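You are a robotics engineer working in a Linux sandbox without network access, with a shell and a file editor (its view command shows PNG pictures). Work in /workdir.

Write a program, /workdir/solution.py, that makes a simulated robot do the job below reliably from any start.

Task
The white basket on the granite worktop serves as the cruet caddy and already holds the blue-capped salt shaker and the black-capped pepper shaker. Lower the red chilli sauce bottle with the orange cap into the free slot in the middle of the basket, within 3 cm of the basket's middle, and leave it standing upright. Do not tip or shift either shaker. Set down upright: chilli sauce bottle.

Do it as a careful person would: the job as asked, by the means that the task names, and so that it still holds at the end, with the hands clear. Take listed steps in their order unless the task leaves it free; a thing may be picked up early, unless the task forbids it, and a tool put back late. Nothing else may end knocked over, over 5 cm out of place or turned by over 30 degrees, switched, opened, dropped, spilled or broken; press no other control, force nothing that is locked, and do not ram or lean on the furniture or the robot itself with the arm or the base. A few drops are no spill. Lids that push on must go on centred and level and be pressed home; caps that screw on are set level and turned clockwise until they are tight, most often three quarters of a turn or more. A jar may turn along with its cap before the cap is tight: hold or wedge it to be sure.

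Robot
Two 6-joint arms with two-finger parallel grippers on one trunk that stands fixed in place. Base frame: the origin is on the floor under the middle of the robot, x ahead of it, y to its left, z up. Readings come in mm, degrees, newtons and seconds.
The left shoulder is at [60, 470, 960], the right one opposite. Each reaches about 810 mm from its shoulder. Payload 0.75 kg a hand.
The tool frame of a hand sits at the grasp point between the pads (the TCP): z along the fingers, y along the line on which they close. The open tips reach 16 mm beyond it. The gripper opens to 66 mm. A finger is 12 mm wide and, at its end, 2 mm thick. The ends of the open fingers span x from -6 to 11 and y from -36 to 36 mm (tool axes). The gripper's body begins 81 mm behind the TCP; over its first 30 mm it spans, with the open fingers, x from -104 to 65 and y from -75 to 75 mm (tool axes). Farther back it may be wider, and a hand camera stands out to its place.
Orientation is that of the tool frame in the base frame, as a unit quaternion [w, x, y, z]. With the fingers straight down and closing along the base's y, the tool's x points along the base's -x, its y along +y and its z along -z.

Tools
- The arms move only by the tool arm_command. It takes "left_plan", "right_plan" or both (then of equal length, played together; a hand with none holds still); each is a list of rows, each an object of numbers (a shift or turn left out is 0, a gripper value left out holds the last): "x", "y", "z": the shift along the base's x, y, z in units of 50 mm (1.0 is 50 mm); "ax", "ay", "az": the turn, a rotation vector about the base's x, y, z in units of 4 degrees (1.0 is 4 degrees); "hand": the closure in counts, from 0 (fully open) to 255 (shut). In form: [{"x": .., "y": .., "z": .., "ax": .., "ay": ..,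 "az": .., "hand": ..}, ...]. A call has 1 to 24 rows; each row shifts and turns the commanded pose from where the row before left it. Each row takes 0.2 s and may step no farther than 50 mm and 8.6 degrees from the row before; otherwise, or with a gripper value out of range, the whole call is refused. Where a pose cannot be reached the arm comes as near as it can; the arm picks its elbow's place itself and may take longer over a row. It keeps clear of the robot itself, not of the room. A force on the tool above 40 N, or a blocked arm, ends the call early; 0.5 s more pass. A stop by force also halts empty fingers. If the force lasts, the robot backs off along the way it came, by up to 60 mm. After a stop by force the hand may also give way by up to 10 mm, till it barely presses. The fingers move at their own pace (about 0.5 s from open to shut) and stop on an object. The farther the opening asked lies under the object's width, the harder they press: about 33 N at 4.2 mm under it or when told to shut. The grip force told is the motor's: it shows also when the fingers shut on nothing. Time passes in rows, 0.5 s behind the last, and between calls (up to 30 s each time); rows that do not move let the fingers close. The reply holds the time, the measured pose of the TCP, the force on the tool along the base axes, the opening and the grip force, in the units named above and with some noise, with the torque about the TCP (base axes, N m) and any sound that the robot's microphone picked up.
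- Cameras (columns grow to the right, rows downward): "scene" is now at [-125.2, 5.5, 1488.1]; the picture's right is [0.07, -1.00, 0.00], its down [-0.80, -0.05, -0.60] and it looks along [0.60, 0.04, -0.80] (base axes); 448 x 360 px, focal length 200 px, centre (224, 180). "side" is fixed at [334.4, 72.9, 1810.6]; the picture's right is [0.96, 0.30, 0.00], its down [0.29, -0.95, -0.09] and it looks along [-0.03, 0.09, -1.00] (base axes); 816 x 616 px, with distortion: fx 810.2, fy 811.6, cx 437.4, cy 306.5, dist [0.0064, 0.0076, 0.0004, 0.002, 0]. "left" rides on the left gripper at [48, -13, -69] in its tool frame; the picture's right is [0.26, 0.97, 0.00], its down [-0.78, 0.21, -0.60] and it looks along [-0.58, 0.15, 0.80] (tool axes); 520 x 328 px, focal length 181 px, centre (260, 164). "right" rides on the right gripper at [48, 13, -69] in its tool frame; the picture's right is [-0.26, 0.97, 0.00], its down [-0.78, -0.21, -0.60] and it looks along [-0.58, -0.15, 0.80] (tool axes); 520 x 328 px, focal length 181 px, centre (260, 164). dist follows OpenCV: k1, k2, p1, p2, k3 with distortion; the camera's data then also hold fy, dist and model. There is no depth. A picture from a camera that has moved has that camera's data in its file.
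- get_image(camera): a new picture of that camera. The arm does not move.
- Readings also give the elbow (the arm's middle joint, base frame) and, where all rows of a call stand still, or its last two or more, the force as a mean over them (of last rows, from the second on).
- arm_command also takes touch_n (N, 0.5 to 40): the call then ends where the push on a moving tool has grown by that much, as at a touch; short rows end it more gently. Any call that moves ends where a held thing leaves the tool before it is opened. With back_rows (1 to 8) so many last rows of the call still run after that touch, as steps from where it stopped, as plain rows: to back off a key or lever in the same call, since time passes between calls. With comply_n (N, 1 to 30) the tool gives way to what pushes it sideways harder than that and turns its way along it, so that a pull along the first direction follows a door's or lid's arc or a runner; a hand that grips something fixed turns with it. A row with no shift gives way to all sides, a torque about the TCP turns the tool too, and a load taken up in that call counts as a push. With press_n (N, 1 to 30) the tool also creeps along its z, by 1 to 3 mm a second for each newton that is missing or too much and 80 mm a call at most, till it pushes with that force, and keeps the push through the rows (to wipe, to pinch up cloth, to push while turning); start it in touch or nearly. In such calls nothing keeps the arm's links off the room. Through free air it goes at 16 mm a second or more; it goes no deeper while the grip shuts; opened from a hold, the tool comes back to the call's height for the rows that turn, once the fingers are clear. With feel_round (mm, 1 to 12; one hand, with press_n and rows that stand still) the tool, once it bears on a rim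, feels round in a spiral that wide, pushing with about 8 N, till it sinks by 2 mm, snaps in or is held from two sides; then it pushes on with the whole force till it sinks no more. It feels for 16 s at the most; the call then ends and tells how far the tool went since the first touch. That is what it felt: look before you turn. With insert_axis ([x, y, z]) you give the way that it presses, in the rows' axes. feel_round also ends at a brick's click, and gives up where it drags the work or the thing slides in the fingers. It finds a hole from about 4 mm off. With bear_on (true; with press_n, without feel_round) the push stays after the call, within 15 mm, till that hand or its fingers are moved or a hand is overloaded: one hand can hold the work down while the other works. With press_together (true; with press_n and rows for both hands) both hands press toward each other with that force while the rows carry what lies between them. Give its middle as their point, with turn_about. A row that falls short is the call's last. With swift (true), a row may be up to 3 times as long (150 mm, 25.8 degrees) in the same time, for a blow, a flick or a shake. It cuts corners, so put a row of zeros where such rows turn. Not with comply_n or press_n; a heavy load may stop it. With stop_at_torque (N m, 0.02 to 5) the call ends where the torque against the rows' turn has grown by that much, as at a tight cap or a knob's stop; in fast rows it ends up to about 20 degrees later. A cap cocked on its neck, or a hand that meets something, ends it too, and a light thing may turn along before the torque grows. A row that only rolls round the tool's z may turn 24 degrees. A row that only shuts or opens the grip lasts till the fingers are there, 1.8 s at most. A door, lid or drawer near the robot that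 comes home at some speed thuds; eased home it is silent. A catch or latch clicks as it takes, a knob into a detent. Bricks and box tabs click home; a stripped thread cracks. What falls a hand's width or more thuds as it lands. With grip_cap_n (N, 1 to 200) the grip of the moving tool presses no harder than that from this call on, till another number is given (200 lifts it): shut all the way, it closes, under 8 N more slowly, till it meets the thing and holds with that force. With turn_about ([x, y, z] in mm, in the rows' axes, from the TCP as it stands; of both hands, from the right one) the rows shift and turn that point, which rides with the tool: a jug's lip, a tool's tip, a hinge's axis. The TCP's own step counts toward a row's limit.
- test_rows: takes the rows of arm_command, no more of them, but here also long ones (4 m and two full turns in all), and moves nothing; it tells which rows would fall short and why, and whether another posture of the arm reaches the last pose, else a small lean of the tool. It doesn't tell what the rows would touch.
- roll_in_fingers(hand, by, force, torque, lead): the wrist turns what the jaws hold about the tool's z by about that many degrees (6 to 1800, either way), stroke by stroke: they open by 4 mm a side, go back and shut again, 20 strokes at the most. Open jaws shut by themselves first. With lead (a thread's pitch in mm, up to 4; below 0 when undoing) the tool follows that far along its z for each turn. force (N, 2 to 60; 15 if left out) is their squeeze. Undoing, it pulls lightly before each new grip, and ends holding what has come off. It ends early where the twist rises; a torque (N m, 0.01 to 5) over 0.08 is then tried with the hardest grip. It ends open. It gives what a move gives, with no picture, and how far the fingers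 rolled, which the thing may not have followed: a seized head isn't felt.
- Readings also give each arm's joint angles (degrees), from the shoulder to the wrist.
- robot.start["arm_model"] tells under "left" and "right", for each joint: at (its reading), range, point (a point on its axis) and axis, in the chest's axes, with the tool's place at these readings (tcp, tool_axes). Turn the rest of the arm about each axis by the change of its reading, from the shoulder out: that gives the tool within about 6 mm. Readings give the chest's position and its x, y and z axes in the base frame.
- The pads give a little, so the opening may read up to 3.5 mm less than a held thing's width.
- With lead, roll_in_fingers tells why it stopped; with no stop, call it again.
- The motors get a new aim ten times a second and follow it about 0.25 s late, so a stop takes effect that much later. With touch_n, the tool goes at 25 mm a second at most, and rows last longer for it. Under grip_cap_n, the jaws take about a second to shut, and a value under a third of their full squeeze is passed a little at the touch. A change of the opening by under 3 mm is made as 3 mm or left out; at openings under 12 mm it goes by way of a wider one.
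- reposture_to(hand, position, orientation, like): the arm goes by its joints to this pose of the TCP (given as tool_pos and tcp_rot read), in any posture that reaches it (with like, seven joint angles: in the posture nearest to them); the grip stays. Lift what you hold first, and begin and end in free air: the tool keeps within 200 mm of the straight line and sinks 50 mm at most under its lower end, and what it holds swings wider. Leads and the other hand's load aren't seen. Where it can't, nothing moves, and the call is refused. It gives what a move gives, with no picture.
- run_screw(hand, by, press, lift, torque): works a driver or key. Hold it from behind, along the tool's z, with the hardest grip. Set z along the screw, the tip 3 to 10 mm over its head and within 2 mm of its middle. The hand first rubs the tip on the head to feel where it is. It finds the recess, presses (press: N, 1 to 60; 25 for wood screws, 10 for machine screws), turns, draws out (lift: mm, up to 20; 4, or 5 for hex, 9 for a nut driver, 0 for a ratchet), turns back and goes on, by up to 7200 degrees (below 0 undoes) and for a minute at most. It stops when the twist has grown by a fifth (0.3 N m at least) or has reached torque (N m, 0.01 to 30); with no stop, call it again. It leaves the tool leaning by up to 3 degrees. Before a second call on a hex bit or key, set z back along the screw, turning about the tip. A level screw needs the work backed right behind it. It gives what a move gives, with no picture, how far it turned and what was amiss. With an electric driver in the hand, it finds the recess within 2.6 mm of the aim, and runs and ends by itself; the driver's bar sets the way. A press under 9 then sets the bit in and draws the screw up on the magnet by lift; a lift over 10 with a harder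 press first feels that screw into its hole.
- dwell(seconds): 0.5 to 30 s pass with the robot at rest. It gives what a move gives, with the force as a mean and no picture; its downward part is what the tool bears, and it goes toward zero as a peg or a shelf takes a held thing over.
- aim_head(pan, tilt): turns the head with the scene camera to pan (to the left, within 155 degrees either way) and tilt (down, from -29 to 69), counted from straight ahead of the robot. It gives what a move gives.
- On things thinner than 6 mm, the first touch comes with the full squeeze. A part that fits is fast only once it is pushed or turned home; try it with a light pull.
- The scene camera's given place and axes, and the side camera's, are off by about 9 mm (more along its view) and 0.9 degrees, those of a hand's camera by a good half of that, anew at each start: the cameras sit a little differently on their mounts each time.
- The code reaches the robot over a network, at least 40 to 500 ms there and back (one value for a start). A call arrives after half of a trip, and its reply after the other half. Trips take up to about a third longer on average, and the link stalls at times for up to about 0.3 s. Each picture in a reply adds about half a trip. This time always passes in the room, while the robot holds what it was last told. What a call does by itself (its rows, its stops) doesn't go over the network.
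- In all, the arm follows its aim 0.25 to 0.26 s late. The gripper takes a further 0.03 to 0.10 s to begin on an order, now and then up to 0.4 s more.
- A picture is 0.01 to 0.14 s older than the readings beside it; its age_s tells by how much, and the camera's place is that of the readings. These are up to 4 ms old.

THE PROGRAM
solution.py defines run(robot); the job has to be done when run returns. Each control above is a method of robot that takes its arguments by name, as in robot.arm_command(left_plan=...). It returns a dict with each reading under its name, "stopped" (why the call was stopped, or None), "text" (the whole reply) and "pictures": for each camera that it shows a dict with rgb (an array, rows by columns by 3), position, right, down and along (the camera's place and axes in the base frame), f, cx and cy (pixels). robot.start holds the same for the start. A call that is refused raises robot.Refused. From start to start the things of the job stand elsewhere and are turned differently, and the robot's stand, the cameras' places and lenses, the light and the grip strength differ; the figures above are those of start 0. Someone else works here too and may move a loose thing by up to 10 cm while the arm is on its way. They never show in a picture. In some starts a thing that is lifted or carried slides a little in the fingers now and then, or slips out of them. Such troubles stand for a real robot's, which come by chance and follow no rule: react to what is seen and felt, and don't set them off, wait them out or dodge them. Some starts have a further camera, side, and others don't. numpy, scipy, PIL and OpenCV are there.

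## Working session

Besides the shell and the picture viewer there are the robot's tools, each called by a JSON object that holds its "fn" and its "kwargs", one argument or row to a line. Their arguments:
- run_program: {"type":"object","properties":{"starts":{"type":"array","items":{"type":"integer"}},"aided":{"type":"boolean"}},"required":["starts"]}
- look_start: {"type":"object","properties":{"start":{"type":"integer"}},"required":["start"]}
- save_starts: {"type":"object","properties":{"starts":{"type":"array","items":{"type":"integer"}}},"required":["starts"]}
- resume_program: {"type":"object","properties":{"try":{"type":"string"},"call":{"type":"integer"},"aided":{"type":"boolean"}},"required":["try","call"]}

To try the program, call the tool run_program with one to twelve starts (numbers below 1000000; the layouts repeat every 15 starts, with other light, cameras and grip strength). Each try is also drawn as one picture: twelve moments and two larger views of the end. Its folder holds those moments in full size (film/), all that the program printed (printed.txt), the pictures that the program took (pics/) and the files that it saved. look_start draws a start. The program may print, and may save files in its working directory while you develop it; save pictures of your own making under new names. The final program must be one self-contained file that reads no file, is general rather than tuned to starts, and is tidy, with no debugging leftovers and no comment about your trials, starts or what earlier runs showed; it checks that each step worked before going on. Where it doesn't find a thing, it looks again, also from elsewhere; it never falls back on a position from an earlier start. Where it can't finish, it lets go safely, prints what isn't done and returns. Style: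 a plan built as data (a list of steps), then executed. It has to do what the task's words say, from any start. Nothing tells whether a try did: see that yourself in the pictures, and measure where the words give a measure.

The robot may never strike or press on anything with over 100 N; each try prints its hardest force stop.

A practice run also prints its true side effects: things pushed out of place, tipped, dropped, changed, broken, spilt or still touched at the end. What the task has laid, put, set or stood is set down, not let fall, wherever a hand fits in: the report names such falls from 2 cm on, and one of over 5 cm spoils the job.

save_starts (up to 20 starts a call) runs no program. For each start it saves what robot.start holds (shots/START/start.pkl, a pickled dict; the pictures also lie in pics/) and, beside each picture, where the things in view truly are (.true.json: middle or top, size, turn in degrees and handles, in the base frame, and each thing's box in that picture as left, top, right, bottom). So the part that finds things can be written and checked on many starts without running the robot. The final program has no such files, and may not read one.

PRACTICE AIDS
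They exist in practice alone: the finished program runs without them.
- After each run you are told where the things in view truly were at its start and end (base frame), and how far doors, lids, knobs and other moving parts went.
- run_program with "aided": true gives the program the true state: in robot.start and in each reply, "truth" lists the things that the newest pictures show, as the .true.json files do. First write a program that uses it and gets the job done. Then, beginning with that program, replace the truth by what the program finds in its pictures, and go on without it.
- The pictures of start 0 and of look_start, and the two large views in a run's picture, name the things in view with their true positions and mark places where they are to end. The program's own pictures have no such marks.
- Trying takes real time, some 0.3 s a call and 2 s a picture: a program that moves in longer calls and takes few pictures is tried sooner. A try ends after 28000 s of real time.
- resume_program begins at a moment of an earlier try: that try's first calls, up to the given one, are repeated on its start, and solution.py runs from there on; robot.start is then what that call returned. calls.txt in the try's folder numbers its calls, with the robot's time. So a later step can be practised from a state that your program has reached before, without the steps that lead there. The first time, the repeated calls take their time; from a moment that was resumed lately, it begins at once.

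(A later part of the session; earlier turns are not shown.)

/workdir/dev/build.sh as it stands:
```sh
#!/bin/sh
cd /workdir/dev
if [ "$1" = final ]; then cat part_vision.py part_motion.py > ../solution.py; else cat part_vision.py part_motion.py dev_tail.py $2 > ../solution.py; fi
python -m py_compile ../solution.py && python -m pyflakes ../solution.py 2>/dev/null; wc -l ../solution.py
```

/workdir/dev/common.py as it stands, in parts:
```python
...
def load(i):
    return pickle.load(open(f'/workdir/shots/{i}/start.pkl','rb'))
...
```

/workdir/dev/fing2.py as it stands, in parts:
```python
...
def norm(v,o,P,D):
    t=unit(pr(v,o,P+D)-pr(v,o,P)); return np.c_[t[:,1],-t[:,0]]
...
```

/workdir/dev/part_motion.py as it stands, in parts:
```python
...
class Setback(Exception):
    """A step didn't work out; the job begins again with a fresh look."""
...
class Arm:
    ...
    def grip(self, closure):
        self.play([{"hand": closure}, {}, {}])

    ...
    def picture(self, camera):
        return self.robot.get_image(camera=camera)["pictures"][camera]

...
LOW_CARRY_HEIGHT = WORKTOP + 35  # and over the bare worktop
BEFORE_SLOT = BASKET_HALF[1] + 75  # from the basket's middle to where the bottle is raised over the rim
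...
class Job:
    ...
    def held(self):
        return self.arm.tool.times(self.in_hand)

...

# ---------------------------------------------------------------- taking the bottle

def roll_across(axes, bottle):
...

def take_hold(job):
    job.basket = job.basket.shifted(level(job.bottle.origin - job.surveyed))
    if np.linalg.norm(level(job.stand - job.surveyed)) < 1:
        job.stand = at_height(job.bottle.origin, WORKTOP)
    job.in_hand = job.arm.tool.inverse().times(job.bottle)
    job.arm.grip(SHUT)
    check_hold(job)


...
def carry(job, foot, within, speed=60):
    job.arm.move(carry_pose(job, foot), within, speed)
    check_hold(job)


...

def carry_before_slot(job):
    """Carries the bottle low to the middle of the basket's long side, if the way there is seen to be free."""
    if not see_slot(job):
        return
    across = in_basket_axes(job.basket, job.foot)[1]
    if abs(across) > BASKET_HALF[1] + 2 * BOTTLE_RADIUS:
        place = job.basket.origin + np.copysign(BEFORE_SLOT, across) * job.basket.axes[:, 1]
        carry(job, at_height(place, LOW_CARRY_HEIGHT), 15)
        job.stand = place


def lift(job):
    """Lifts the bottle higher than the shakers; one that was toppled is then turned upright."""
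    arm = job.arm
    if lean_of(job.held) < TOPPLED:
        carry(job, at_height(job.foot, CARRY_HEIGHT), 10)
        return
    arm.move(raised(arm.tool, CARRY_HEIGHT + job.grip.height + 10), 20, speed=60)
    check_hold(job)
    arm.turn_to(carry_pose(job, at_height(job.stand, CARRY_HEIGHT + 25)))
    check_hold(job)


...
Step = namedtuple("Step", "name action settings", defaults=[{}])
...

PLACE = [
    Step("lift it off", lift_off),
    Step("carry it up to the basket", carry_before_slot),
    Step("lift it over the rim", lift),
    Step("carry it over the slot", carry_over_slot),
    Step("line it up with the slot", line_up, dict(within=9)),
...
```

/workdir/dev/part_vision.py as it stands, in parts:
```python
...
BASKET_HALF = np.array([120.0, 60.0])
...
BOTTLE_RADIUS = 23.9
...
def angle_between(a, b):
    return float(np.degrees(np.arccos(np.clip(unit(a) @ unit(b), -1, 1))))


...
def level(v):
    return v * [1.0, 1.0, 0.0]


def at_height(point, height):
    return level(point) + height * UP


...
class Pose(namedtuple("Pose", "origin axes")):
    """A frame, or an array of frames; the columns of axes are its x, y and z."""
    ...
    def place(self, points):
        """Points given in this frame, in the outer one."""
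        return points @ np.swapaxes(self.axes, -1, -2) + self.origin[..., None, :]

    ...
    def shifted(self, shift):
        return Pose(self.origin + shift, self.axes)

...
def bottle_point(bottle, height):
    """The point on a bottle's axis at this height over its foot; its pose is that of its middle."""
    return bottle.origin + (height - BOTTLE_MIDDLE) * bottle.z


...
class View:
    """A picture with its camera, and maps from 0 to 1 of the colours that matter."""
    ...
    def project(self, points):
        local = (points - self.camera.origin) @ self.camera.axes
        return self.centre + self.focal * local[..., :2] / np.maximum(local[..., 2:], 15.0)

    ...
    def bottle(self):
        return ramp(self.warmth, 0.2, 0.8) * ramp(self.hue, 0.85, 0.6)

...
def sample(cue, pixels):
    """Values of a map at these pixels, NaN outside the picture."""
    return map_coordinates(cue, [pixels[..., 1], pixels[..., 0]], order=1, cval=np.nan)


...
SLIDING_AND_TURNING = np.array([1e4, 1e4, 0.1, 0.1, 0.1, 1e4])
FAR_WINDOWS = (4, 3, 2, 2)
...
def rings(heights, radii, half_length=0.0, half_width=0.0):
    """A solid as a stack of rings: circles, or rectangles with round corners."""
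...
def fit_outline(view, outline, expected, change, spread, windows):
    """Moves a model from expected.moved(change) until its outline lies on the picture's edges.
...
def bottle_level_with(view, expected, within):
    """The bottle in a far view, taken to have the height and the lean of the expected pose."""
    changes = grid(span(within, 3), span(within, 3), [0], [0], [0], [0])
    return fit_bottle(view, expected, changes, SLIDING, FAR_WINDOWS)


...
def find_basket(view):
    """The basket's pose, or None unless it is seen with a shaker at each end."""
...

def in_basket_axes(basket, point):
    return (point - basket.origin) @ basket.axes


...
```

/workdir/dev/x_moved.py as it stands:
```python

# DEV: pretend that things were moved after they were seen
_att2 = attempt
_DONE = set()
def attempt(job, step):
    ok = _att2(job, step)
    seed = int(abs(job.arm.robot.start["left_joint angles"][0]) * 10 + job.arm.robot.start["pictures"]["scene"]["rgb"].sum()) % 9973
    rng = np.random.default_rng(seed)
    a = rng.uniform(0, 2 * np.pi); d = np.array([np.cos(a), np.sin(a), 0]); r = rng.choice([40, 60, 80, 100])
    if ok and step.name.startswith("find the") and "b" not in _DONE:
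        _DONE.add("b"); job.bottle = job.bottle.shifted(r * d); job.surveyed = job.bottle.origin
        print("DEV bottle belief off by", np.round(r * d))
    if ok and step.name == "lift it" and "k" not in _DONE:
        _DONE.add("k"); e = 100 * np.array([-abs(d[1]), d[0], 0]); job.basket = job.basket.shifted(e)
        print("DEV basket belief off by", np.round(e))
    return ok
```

```bash
cd /workdir/dev; cat > t_seat.py <<'E'
import sys; sys.path.insert(0,'/workdir/dev')
from common import *
from part_vision import *
for pat in sys.argv[1:]:
  for d in sorted(glob.glob('/workdir/runs/'+pat)):
    L=pickle.load(open(d+'/log.pkl','rb')); out=[]; n=0
    for t,r in L:
        if t=='level': n+=1
        if t=='state':
            if r['in_hand'] and r['step'] in('grip it','lift it off','carry it up to the basket','lift it over the rim'):
                ih=Pose(*r['in_hand']); f=bottle_point(Pose(*r['bottle']),0)
                out.append(f"{r['step'][:5]} {np.linalg.norm(bottle_point(ih,r['grip'][0])):.0f}"+(f" ({f[0]:.0f},{f[1]:.0f},{f[2]:.0f}) n{n}" if r['step'][:5] in('grip ','carry') else ''))
            n=0
    print(d.split('/')[-1],' | '.join(out))
E
python t_seat.py '016*' '017*'
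```

```text
016_start104 grip  1 (339,209,880) n0 | lift  1 | carry 1 (392,145,921) n1 | lift  1
016_start105 grip  3 (305,98,880) n0 | lift  3 | carry 3 (305,96,913) n5 | lift  3
016_start107 grip  2 (299,195,880) n0 | lift  2 | carry 2 (334,206,923) n1 | lift  2
016_start119 grip  1 (339,209,880) n0 | lift  1 | carry 1 (400,146,921) n1 | lift  1
016_start121 grip  2 (399,207,880) n0 | lift  4 | carry 2 (435,156,928) n1 | lift  1
016_start123 grip  2 (318,200,881) n0 | lift  2 | carry 2 (388,141,917) n1 | grip  4 (383,149,881) n0 | lift  4 | carry 4 (383,147,913) n5 | lift  3
016_start133 grip  3 (384,122,880) n0 | lift  3 | carry 3 (386,119,913) n5 | lift  5
016_start147 grip  2 (290,233,880) n0 | lift  2 | carry 2 (401,238,921) n1 | lift  2
017_start150 grip  2 (304,101,880) n0 | lift  2 | carry 2 (306,98,919) n5 | lift  2
017_start151 grip  4 (400,204,881) n0 | lift  5 | carry 2 (433,152,917) n1 | lift  3
017_start152 grip  1 (297,196,880) n0 | lift  1 | carry 1 (325,203,922) n1 | lift  1
017_start153 grip  4 (315,204,880) n0 | lift  4 | carry 3 (379,140,919) n1 | lift  4
017_start154 grip  4 (396,161,880) n0 | lift  3 | carry 3 (397,161,918) n5 | lift  3
017_start155 grip  1 (331,111,880) n0 | lift  1 | carry 1 (330,110,909) n5 | lift  2
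017_start156 grip  1 (391,120,880) n0 | lift  1 | carry 1 (389,120,910) n5 | lift  1
017_start157 grip  2 (345,201,880) n0 | lift  1 | carry 2 (374,146,920) n1 | lift  1
017_start158 grip  3 (417,139,880) n0 | lift  3 | carry 3 (415,139,907) n5 | lift  3
017_start159 grip  3 (416,158,880) n0 | lift  15 | carry 15 (425,153,898) n5 | lift  15 | grip  2 (425,147,880) n0 | lift  2 | carry 2 (423,147,909) n5 | lift  2
017_start160 grip  3 (356,184,879) n0 | lift  3 | carry 2 (367,155,924) n4 | lift  3
017_start161 grip  3 (482,55,880) n0 | lift  3 | carry 3 (485,54,921) n5 | lift  4
```

```bash
cd /workdir/dev; cat > t_low.py <<'E'
import sys; sys.path.insert(0,'/workdir/dev')
from common import *
from part_vision import *
from PIL import Image
ims=[]
for d in ['016_start105','017_start150','017_start155','017_start156','017_start159','017_start161']:
    L=pickle.load(open(f'/workdir/runs/{d}/log.pkl','rb'))
    p=[r['pictures']['scene'] for t,r in L if t=='carry it up to the basket' and 'call' in r and r['call'][0]=='get_image' and 'scene' in r['pictures']][0]
    B=[Pose(*r['basket']) for t,r in L if t=='state' and r['step'].startswith('find the')][0]
    v=View(p); c=v.project(B.origin[None]+[0,0,60])[0].astype(int)
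    ims.append(np.asarray(Image.fromarray(p['rgb']).crop((c[0]-60,c[1]-45,c[0]+60,c[1]+55)).resize((480,400),Image.LANCZOS)))
Image.fromarray(np.vstack([np.hstack(ims[:3]),np.hstack(ims[3:])])).save('m.png')
E
python t_low.py
```

```text
(no output)
```

View /workdir/dev/m.png

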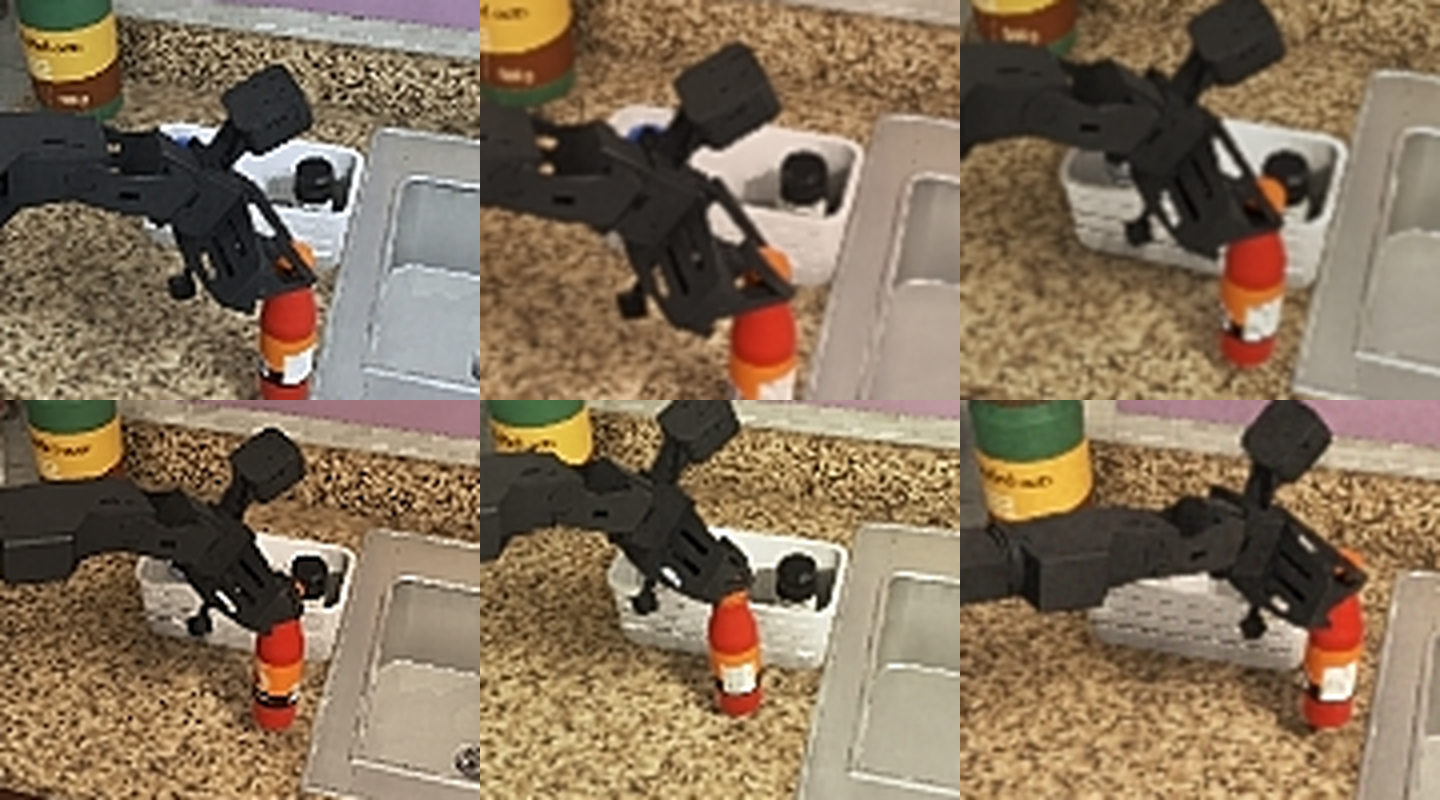

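```bash
cd /workdir/dev; cat > t_low2.py <<'E'
import sys; sys.path.insert(0,'/workdir/dev')
from common import *
from part_vision import *
from PIL import Image
import time
ims=[]
for d in sorted(glob.glob('/workdir/runs/016*')+glob.glob('/workdir/runs/017*')):
    L=pickle.load(open(f'{d}/log.pkl','rb'))
    p=[r['pictures']['left'] for t,r in L if t=='lift it off' and 'call' in r and r['call'][0]=='get_image'][0]
    cam=Pose(*[r['camera'] for t,r in L if t=='close' and r['step']=='lift it off'][0])
    B=[Pose(*r['basket']) for t,r in L if t=='state' and r['step'].startswith('lower')][-1]
    v=View(p,cam); t0=time.time(); b=find_basket(v)
    print(d[-8:], b and np.round(b.origin-B.origin), b and round(angle_between(b.axes[:,0],B.axes[:,0])), round(time.time()-t0,1))
    ims.append(np.asarray(Image.fromarray(p['rgb']).resize((390,246),Image.LANCZOS)))
Image.fromarray(np.vstack([np.hstack(ims[i:i+4]) for i in range(0,20,4)])).save('m.png')
E
python t_low2.py
```

```text
start104 None None 0.5
start105 None None 0.3
start107 None None 0.4
start119 None None 0.4
start121 None None 0.4
start123 None None 0.4
start133 None None 0.3
start147 None None 0.4
start150 None None 0.2
start151 None None 0.3
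start152 None None 0.4
start153 None None 0.4
start154 None None 0.5
start155 None None 0.2
start156 None None 0.3
start157 None None 0.4
start158 None None 0.4
start159 None None 0.5
start160 None None 0.4
start161 None None 0.2
```

View /workdir/dev/m.png

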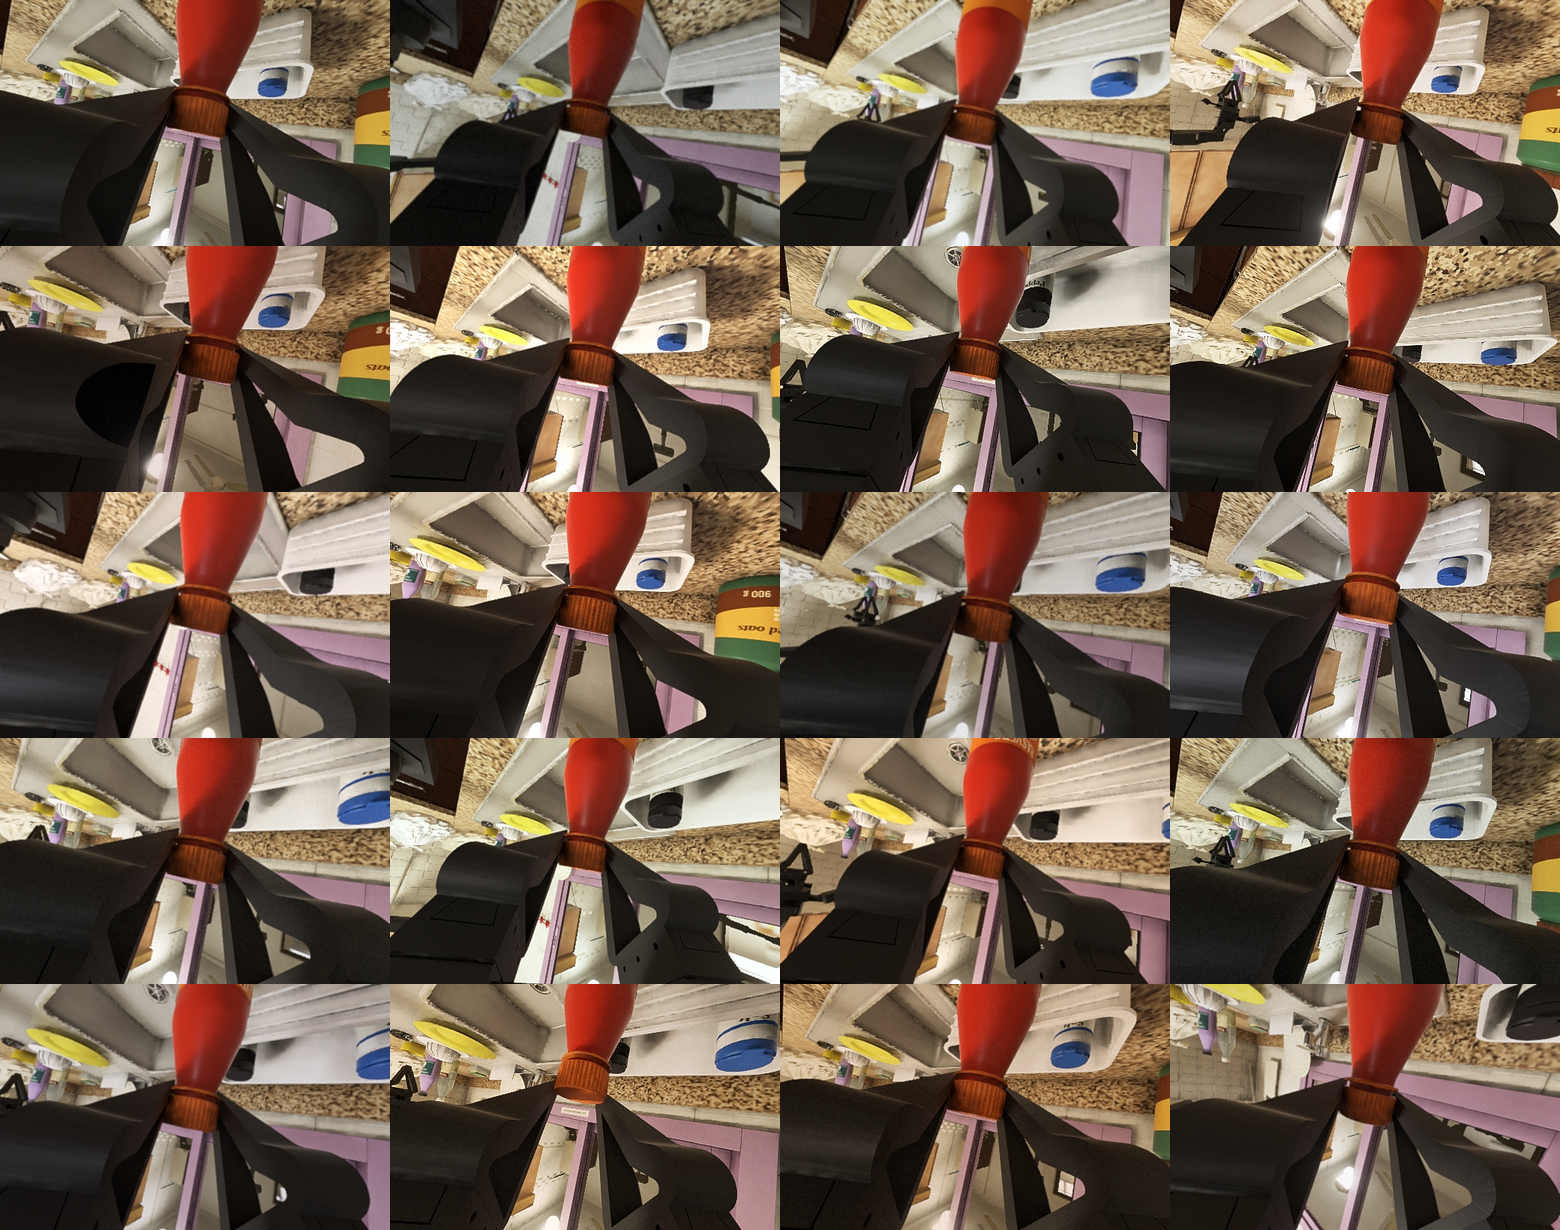

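```bash
cd /workdir/dev; cat > t_low3.py <<'E'
import sys; sys.path.insert(0,'/workdir/dev')
from common import *
from part_vision import *
rng=np.random.default_rng(0)
WALLS = rings([20, 50, 86], [18, 20, 21], 94, 34)[:, ::24].reshape(-1,3)
def probe(view, b):
    pose, outline = fit_outline(view, basket_outline, b, np.zeros(6), SLIDING_AND_TURNING, FAR_WINDOWS)
    rim = rings([86], [21], 94, 34)[0][::6]
    px = view.project(pose.place(rim))
    hid = np.maximum(np.maximum(view.red, view.orange), view.black)
    w = sample(view.white, px); h = sample(hid, px)
    return np.linalg.norm(pose.origin-b.origin), outline, np.nanmean(w), np.nansum(w)/np.nansum(np.maximum(1-h,w))
good=[];bad=[]
for d in sorted(glob.glob('/workdir/runs/016*')+glob.glob('/workdir/runs/017*')):
    L=pickle.load(open(f'{d}/log.pkl','rb'))
    p=[r['pictures']['scene'] for t,r in L if t=='carry it up to the basket' and 'call' in r and r['call'][0]=='get_image' and 'scene' in r['pictures']][0]
    s=[r for t,r in L if t=='level'][0]
    B=[Pose(*r['basket']) for t,r in L if t=='state' and r['step'].startswith('lift it off')][0]
    v=View(p); b=B.shifted(level(s['pose'][0]-s['expected'][0]))
    g=probe(v,b); good.append(g)
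    worst=[]
    for k in range(12):
        e=np.array([rng.uniform(40,100),rng.uniform(-70,70),0]); worst.append(probe(v,b.shifted(e)))
    bad+=worst; worst=np.array(worst)
    print(d[-8:],np.round(g,2),'| moved: max',np.round(worst[:,1:].max(0),2), 'n(shift<15)',(worst[:,0]<15).sum())
good=np.array(good);bad=np.array(bad)
for o in(.2,.25,.3,.35,.4):
  for w in (0,.6,.7,.8):
    f=lambda a:((a[:,0]<20)&(a[:,1]>o)&(a[:,3]>w)).mean()
    print(o,w,round(f(good),2),round(f(bad),3))
E
python t_low3.py
```

```text
start104 [0.35 0.65 0.77 0.79] | moved: max [0.36 0.88 0.88] n(shift<15) 7
start105 [10.92  0.41  0.5   0.76] | moved: max [0.26 0.46 0.66] n(shift<15) 7
start107 [2.05 0.55 0.68 0.9 ] | moved: max [0.57 0.8  0.89] n(shift<15) 5
start119 [2.49 0.68 0.57 0.8 ] | moved: max [0.65 0.64 0.83] n(shift<15) 6
start121 [3.38 0.71 0.62 0.72] | moved: max [0.73 0.82 0.82] n(shift<15) 2
start123 [1.82 0.6  0.81 0.85] | moved: max [0.59 0.9  0.91] n(shift<15) 8
start133 [4.85 0.55 0.67 0.77] | moved: max [0.56 0.84 0.9 ] n(shift<15) 4
start147 [1.44 0.8  0.8  0.83] | moved: max [0.82 0.82 0.85] n(shift<15) 1
start150 [1.44 0.42 0.67 0.85] | moved: max [0.2  0.58 0.73] n(shift<15) 4
start151 [2.93 0.68 0.62 0.88] | moved: max [0.68 0.82 0.87] n(shift<15) 3
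start152 [2.2  0.66 0.68 0.89] | moved: max [0.24 0.73 0.74] n(shift<15) 2
start153 [1.14 0.8  0.88 0.92] | moved: max [0.49 0.71 0.75] n(shift<15) 8
start154 [1.26 0.39 0.63 0.83] | moved: max [0.42 0.63 0.83] n(shift<15) 1
start155 [1.08 0.36 0.47 0.6 ] | moved: max [0.13 0.4  0.75] n(shift<15) 3
start156 [0.74 0.49 0.46 0.66] | moved: max [0.49 0.47 0.66] n(shift<15) 1
start157 [1.67 0.61 0.52 0.77] | moved: max [0.35 0.82 0.85] n(shift<15) 6
start158 [4.18 0.48 0.5  0.65] | moved: max [0.3  0.58 0.83] n(shift<15) 3
start159 [9.67 0.33 0.53 0.73] | moved: max [0.3  0.58 0.79] n(shift<15) 1
start160 [0.67 0.57 0.64 0.81] | moved: max [0.56 0.83 0.83] n(shift<15) 2
start161 [4.51 0.28 0.06 0.15] | moved: max [0.22 0.22 0.33] n(shift<15) 4
0.2 0 1.0 0.071
0.2 0.6 0.9 0.021
0.2 0.7 0.8 0.008
0.2 0.8 0.45 0.0
0.25 0 1.0 0.012
0.25 0.6 0.9 0.0
0.25 0.7 0.8 0.0
0.25 0.8 0.45 0.0
0.3 0 0.95 0.0
0.3 0.6 0.9 0.0
0.3 0.7 0.8 0.0
0.3 0.8 0.45 0.0
0.35 0 0.9 0.0
0.35 0.6 0.85 0.0
0.35 0.7 0.75 0.0
0.35 0.8 0.45 0.0
0.4 0 0.8 0.0
0.4 0.6 0.8 0.0
0.4 0.7 0.7 0.0
0.4 0.8 0.4 0.0
```

```bash
cd /workdir/dev; cp part_motion.py old_motion_017.py; cp part_vision.py old_vision_017.py; python - <<'E'
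s=open('part_vision.py').read()
old='''def in_basket_axes(basket, point):'''
new='''def basket_stays(view, expected):
    """Whether the basket, as far as it isn't hidden, lies where it is expected."""
    pose, outline = fit_outline(view, basket_outline, expected, np.zeros(6), SLIDING_AND_TURNING, FAR_WINDOWS)
    return outline > 0.3 and np.linalg.norm(pose.origin - expected.origin) < 15


def in_basket_axes(basket, point):'''
assert old in s; s=s.replace(old,new); open('part_vision.py','w').write(s)

s=open('part_motion.py').read()
old=s[s.index('def carry_before_slot(job):'):s.index('def lift(job):')]
new='''def carry_before_slot(job):
    """Carries the bottle low to the middle of the basket's long side, if the way there is seen to be free."""
    across = in_basket_axes(job.basket, job.foot)[1]
    if abs(across) > BASKET_HALF[1] + 2 * BOTTLE_RADIUS and see_basket_stay(job):
        place = job.basket.origin + np.copysign(BEFORE_SLOT, across) * job.basket.axes[:, 1]
        carry(job, at_height(place, LOW_CARRY_HEIGHT), 15)
        job.stand = place


'''
s=s.replace(old,new)
old='''# ---------------------------------------------------------------- taking the bottle
'''
new='''def see_basket_stay(job):
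    """Whether the basket, which the hand may partly hide, lies as it did relative to the held bottle."""
    view = View(job.arm.picture("scene"))
    sighting = bottle_level_with(view, job.held, 45)
    return sighting.is_sure and basket_stays(view, job.basket.shifted(level(sighting.pose.origin - job.held.origin)))


'''+old
s=s.replace(old,new)
old='''def take_hold(job):'''
new='''def check_seat(job, within):
    """A cap that has slid to the edge of the pads is better set down and taken again."""
    slid = np.linalg.norm(bottle_point(job.in_hand, job.grip.height))
    if slid > within:
        raise Setback(f"the cap sits {slid:.0f} mm off the middle of the pads")


'''+old
s=s.replace(old,new)
old='''PLACE = [
    Step("lift it off", lift_off),
    Step("carry it up to the basket", carry_before_slot),
    Step("lift it over the rim", lift),
'''
new='''CHECK_SEAT = Step("keep a firm hold", check_seat, dict(within=11))

PLACE = [
    Step("lift it off", lift_off),
    CHECK_SEAT,
    Step("carry it up to the basket", carry_before_slot),
    CHECK_SEAT,
    Step("lift it over the rim", lift),
    CHECK_SEAT,
'''
assert old in s; s=s.replace(old,new)
open('part_motion.py','w').write(s)
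E
sed -i 's/step.name == "lift it" and/step.name == "lift it off" and/' x_moved.py; ./build.sh dev
```

```text
1151 ../solution.py
```

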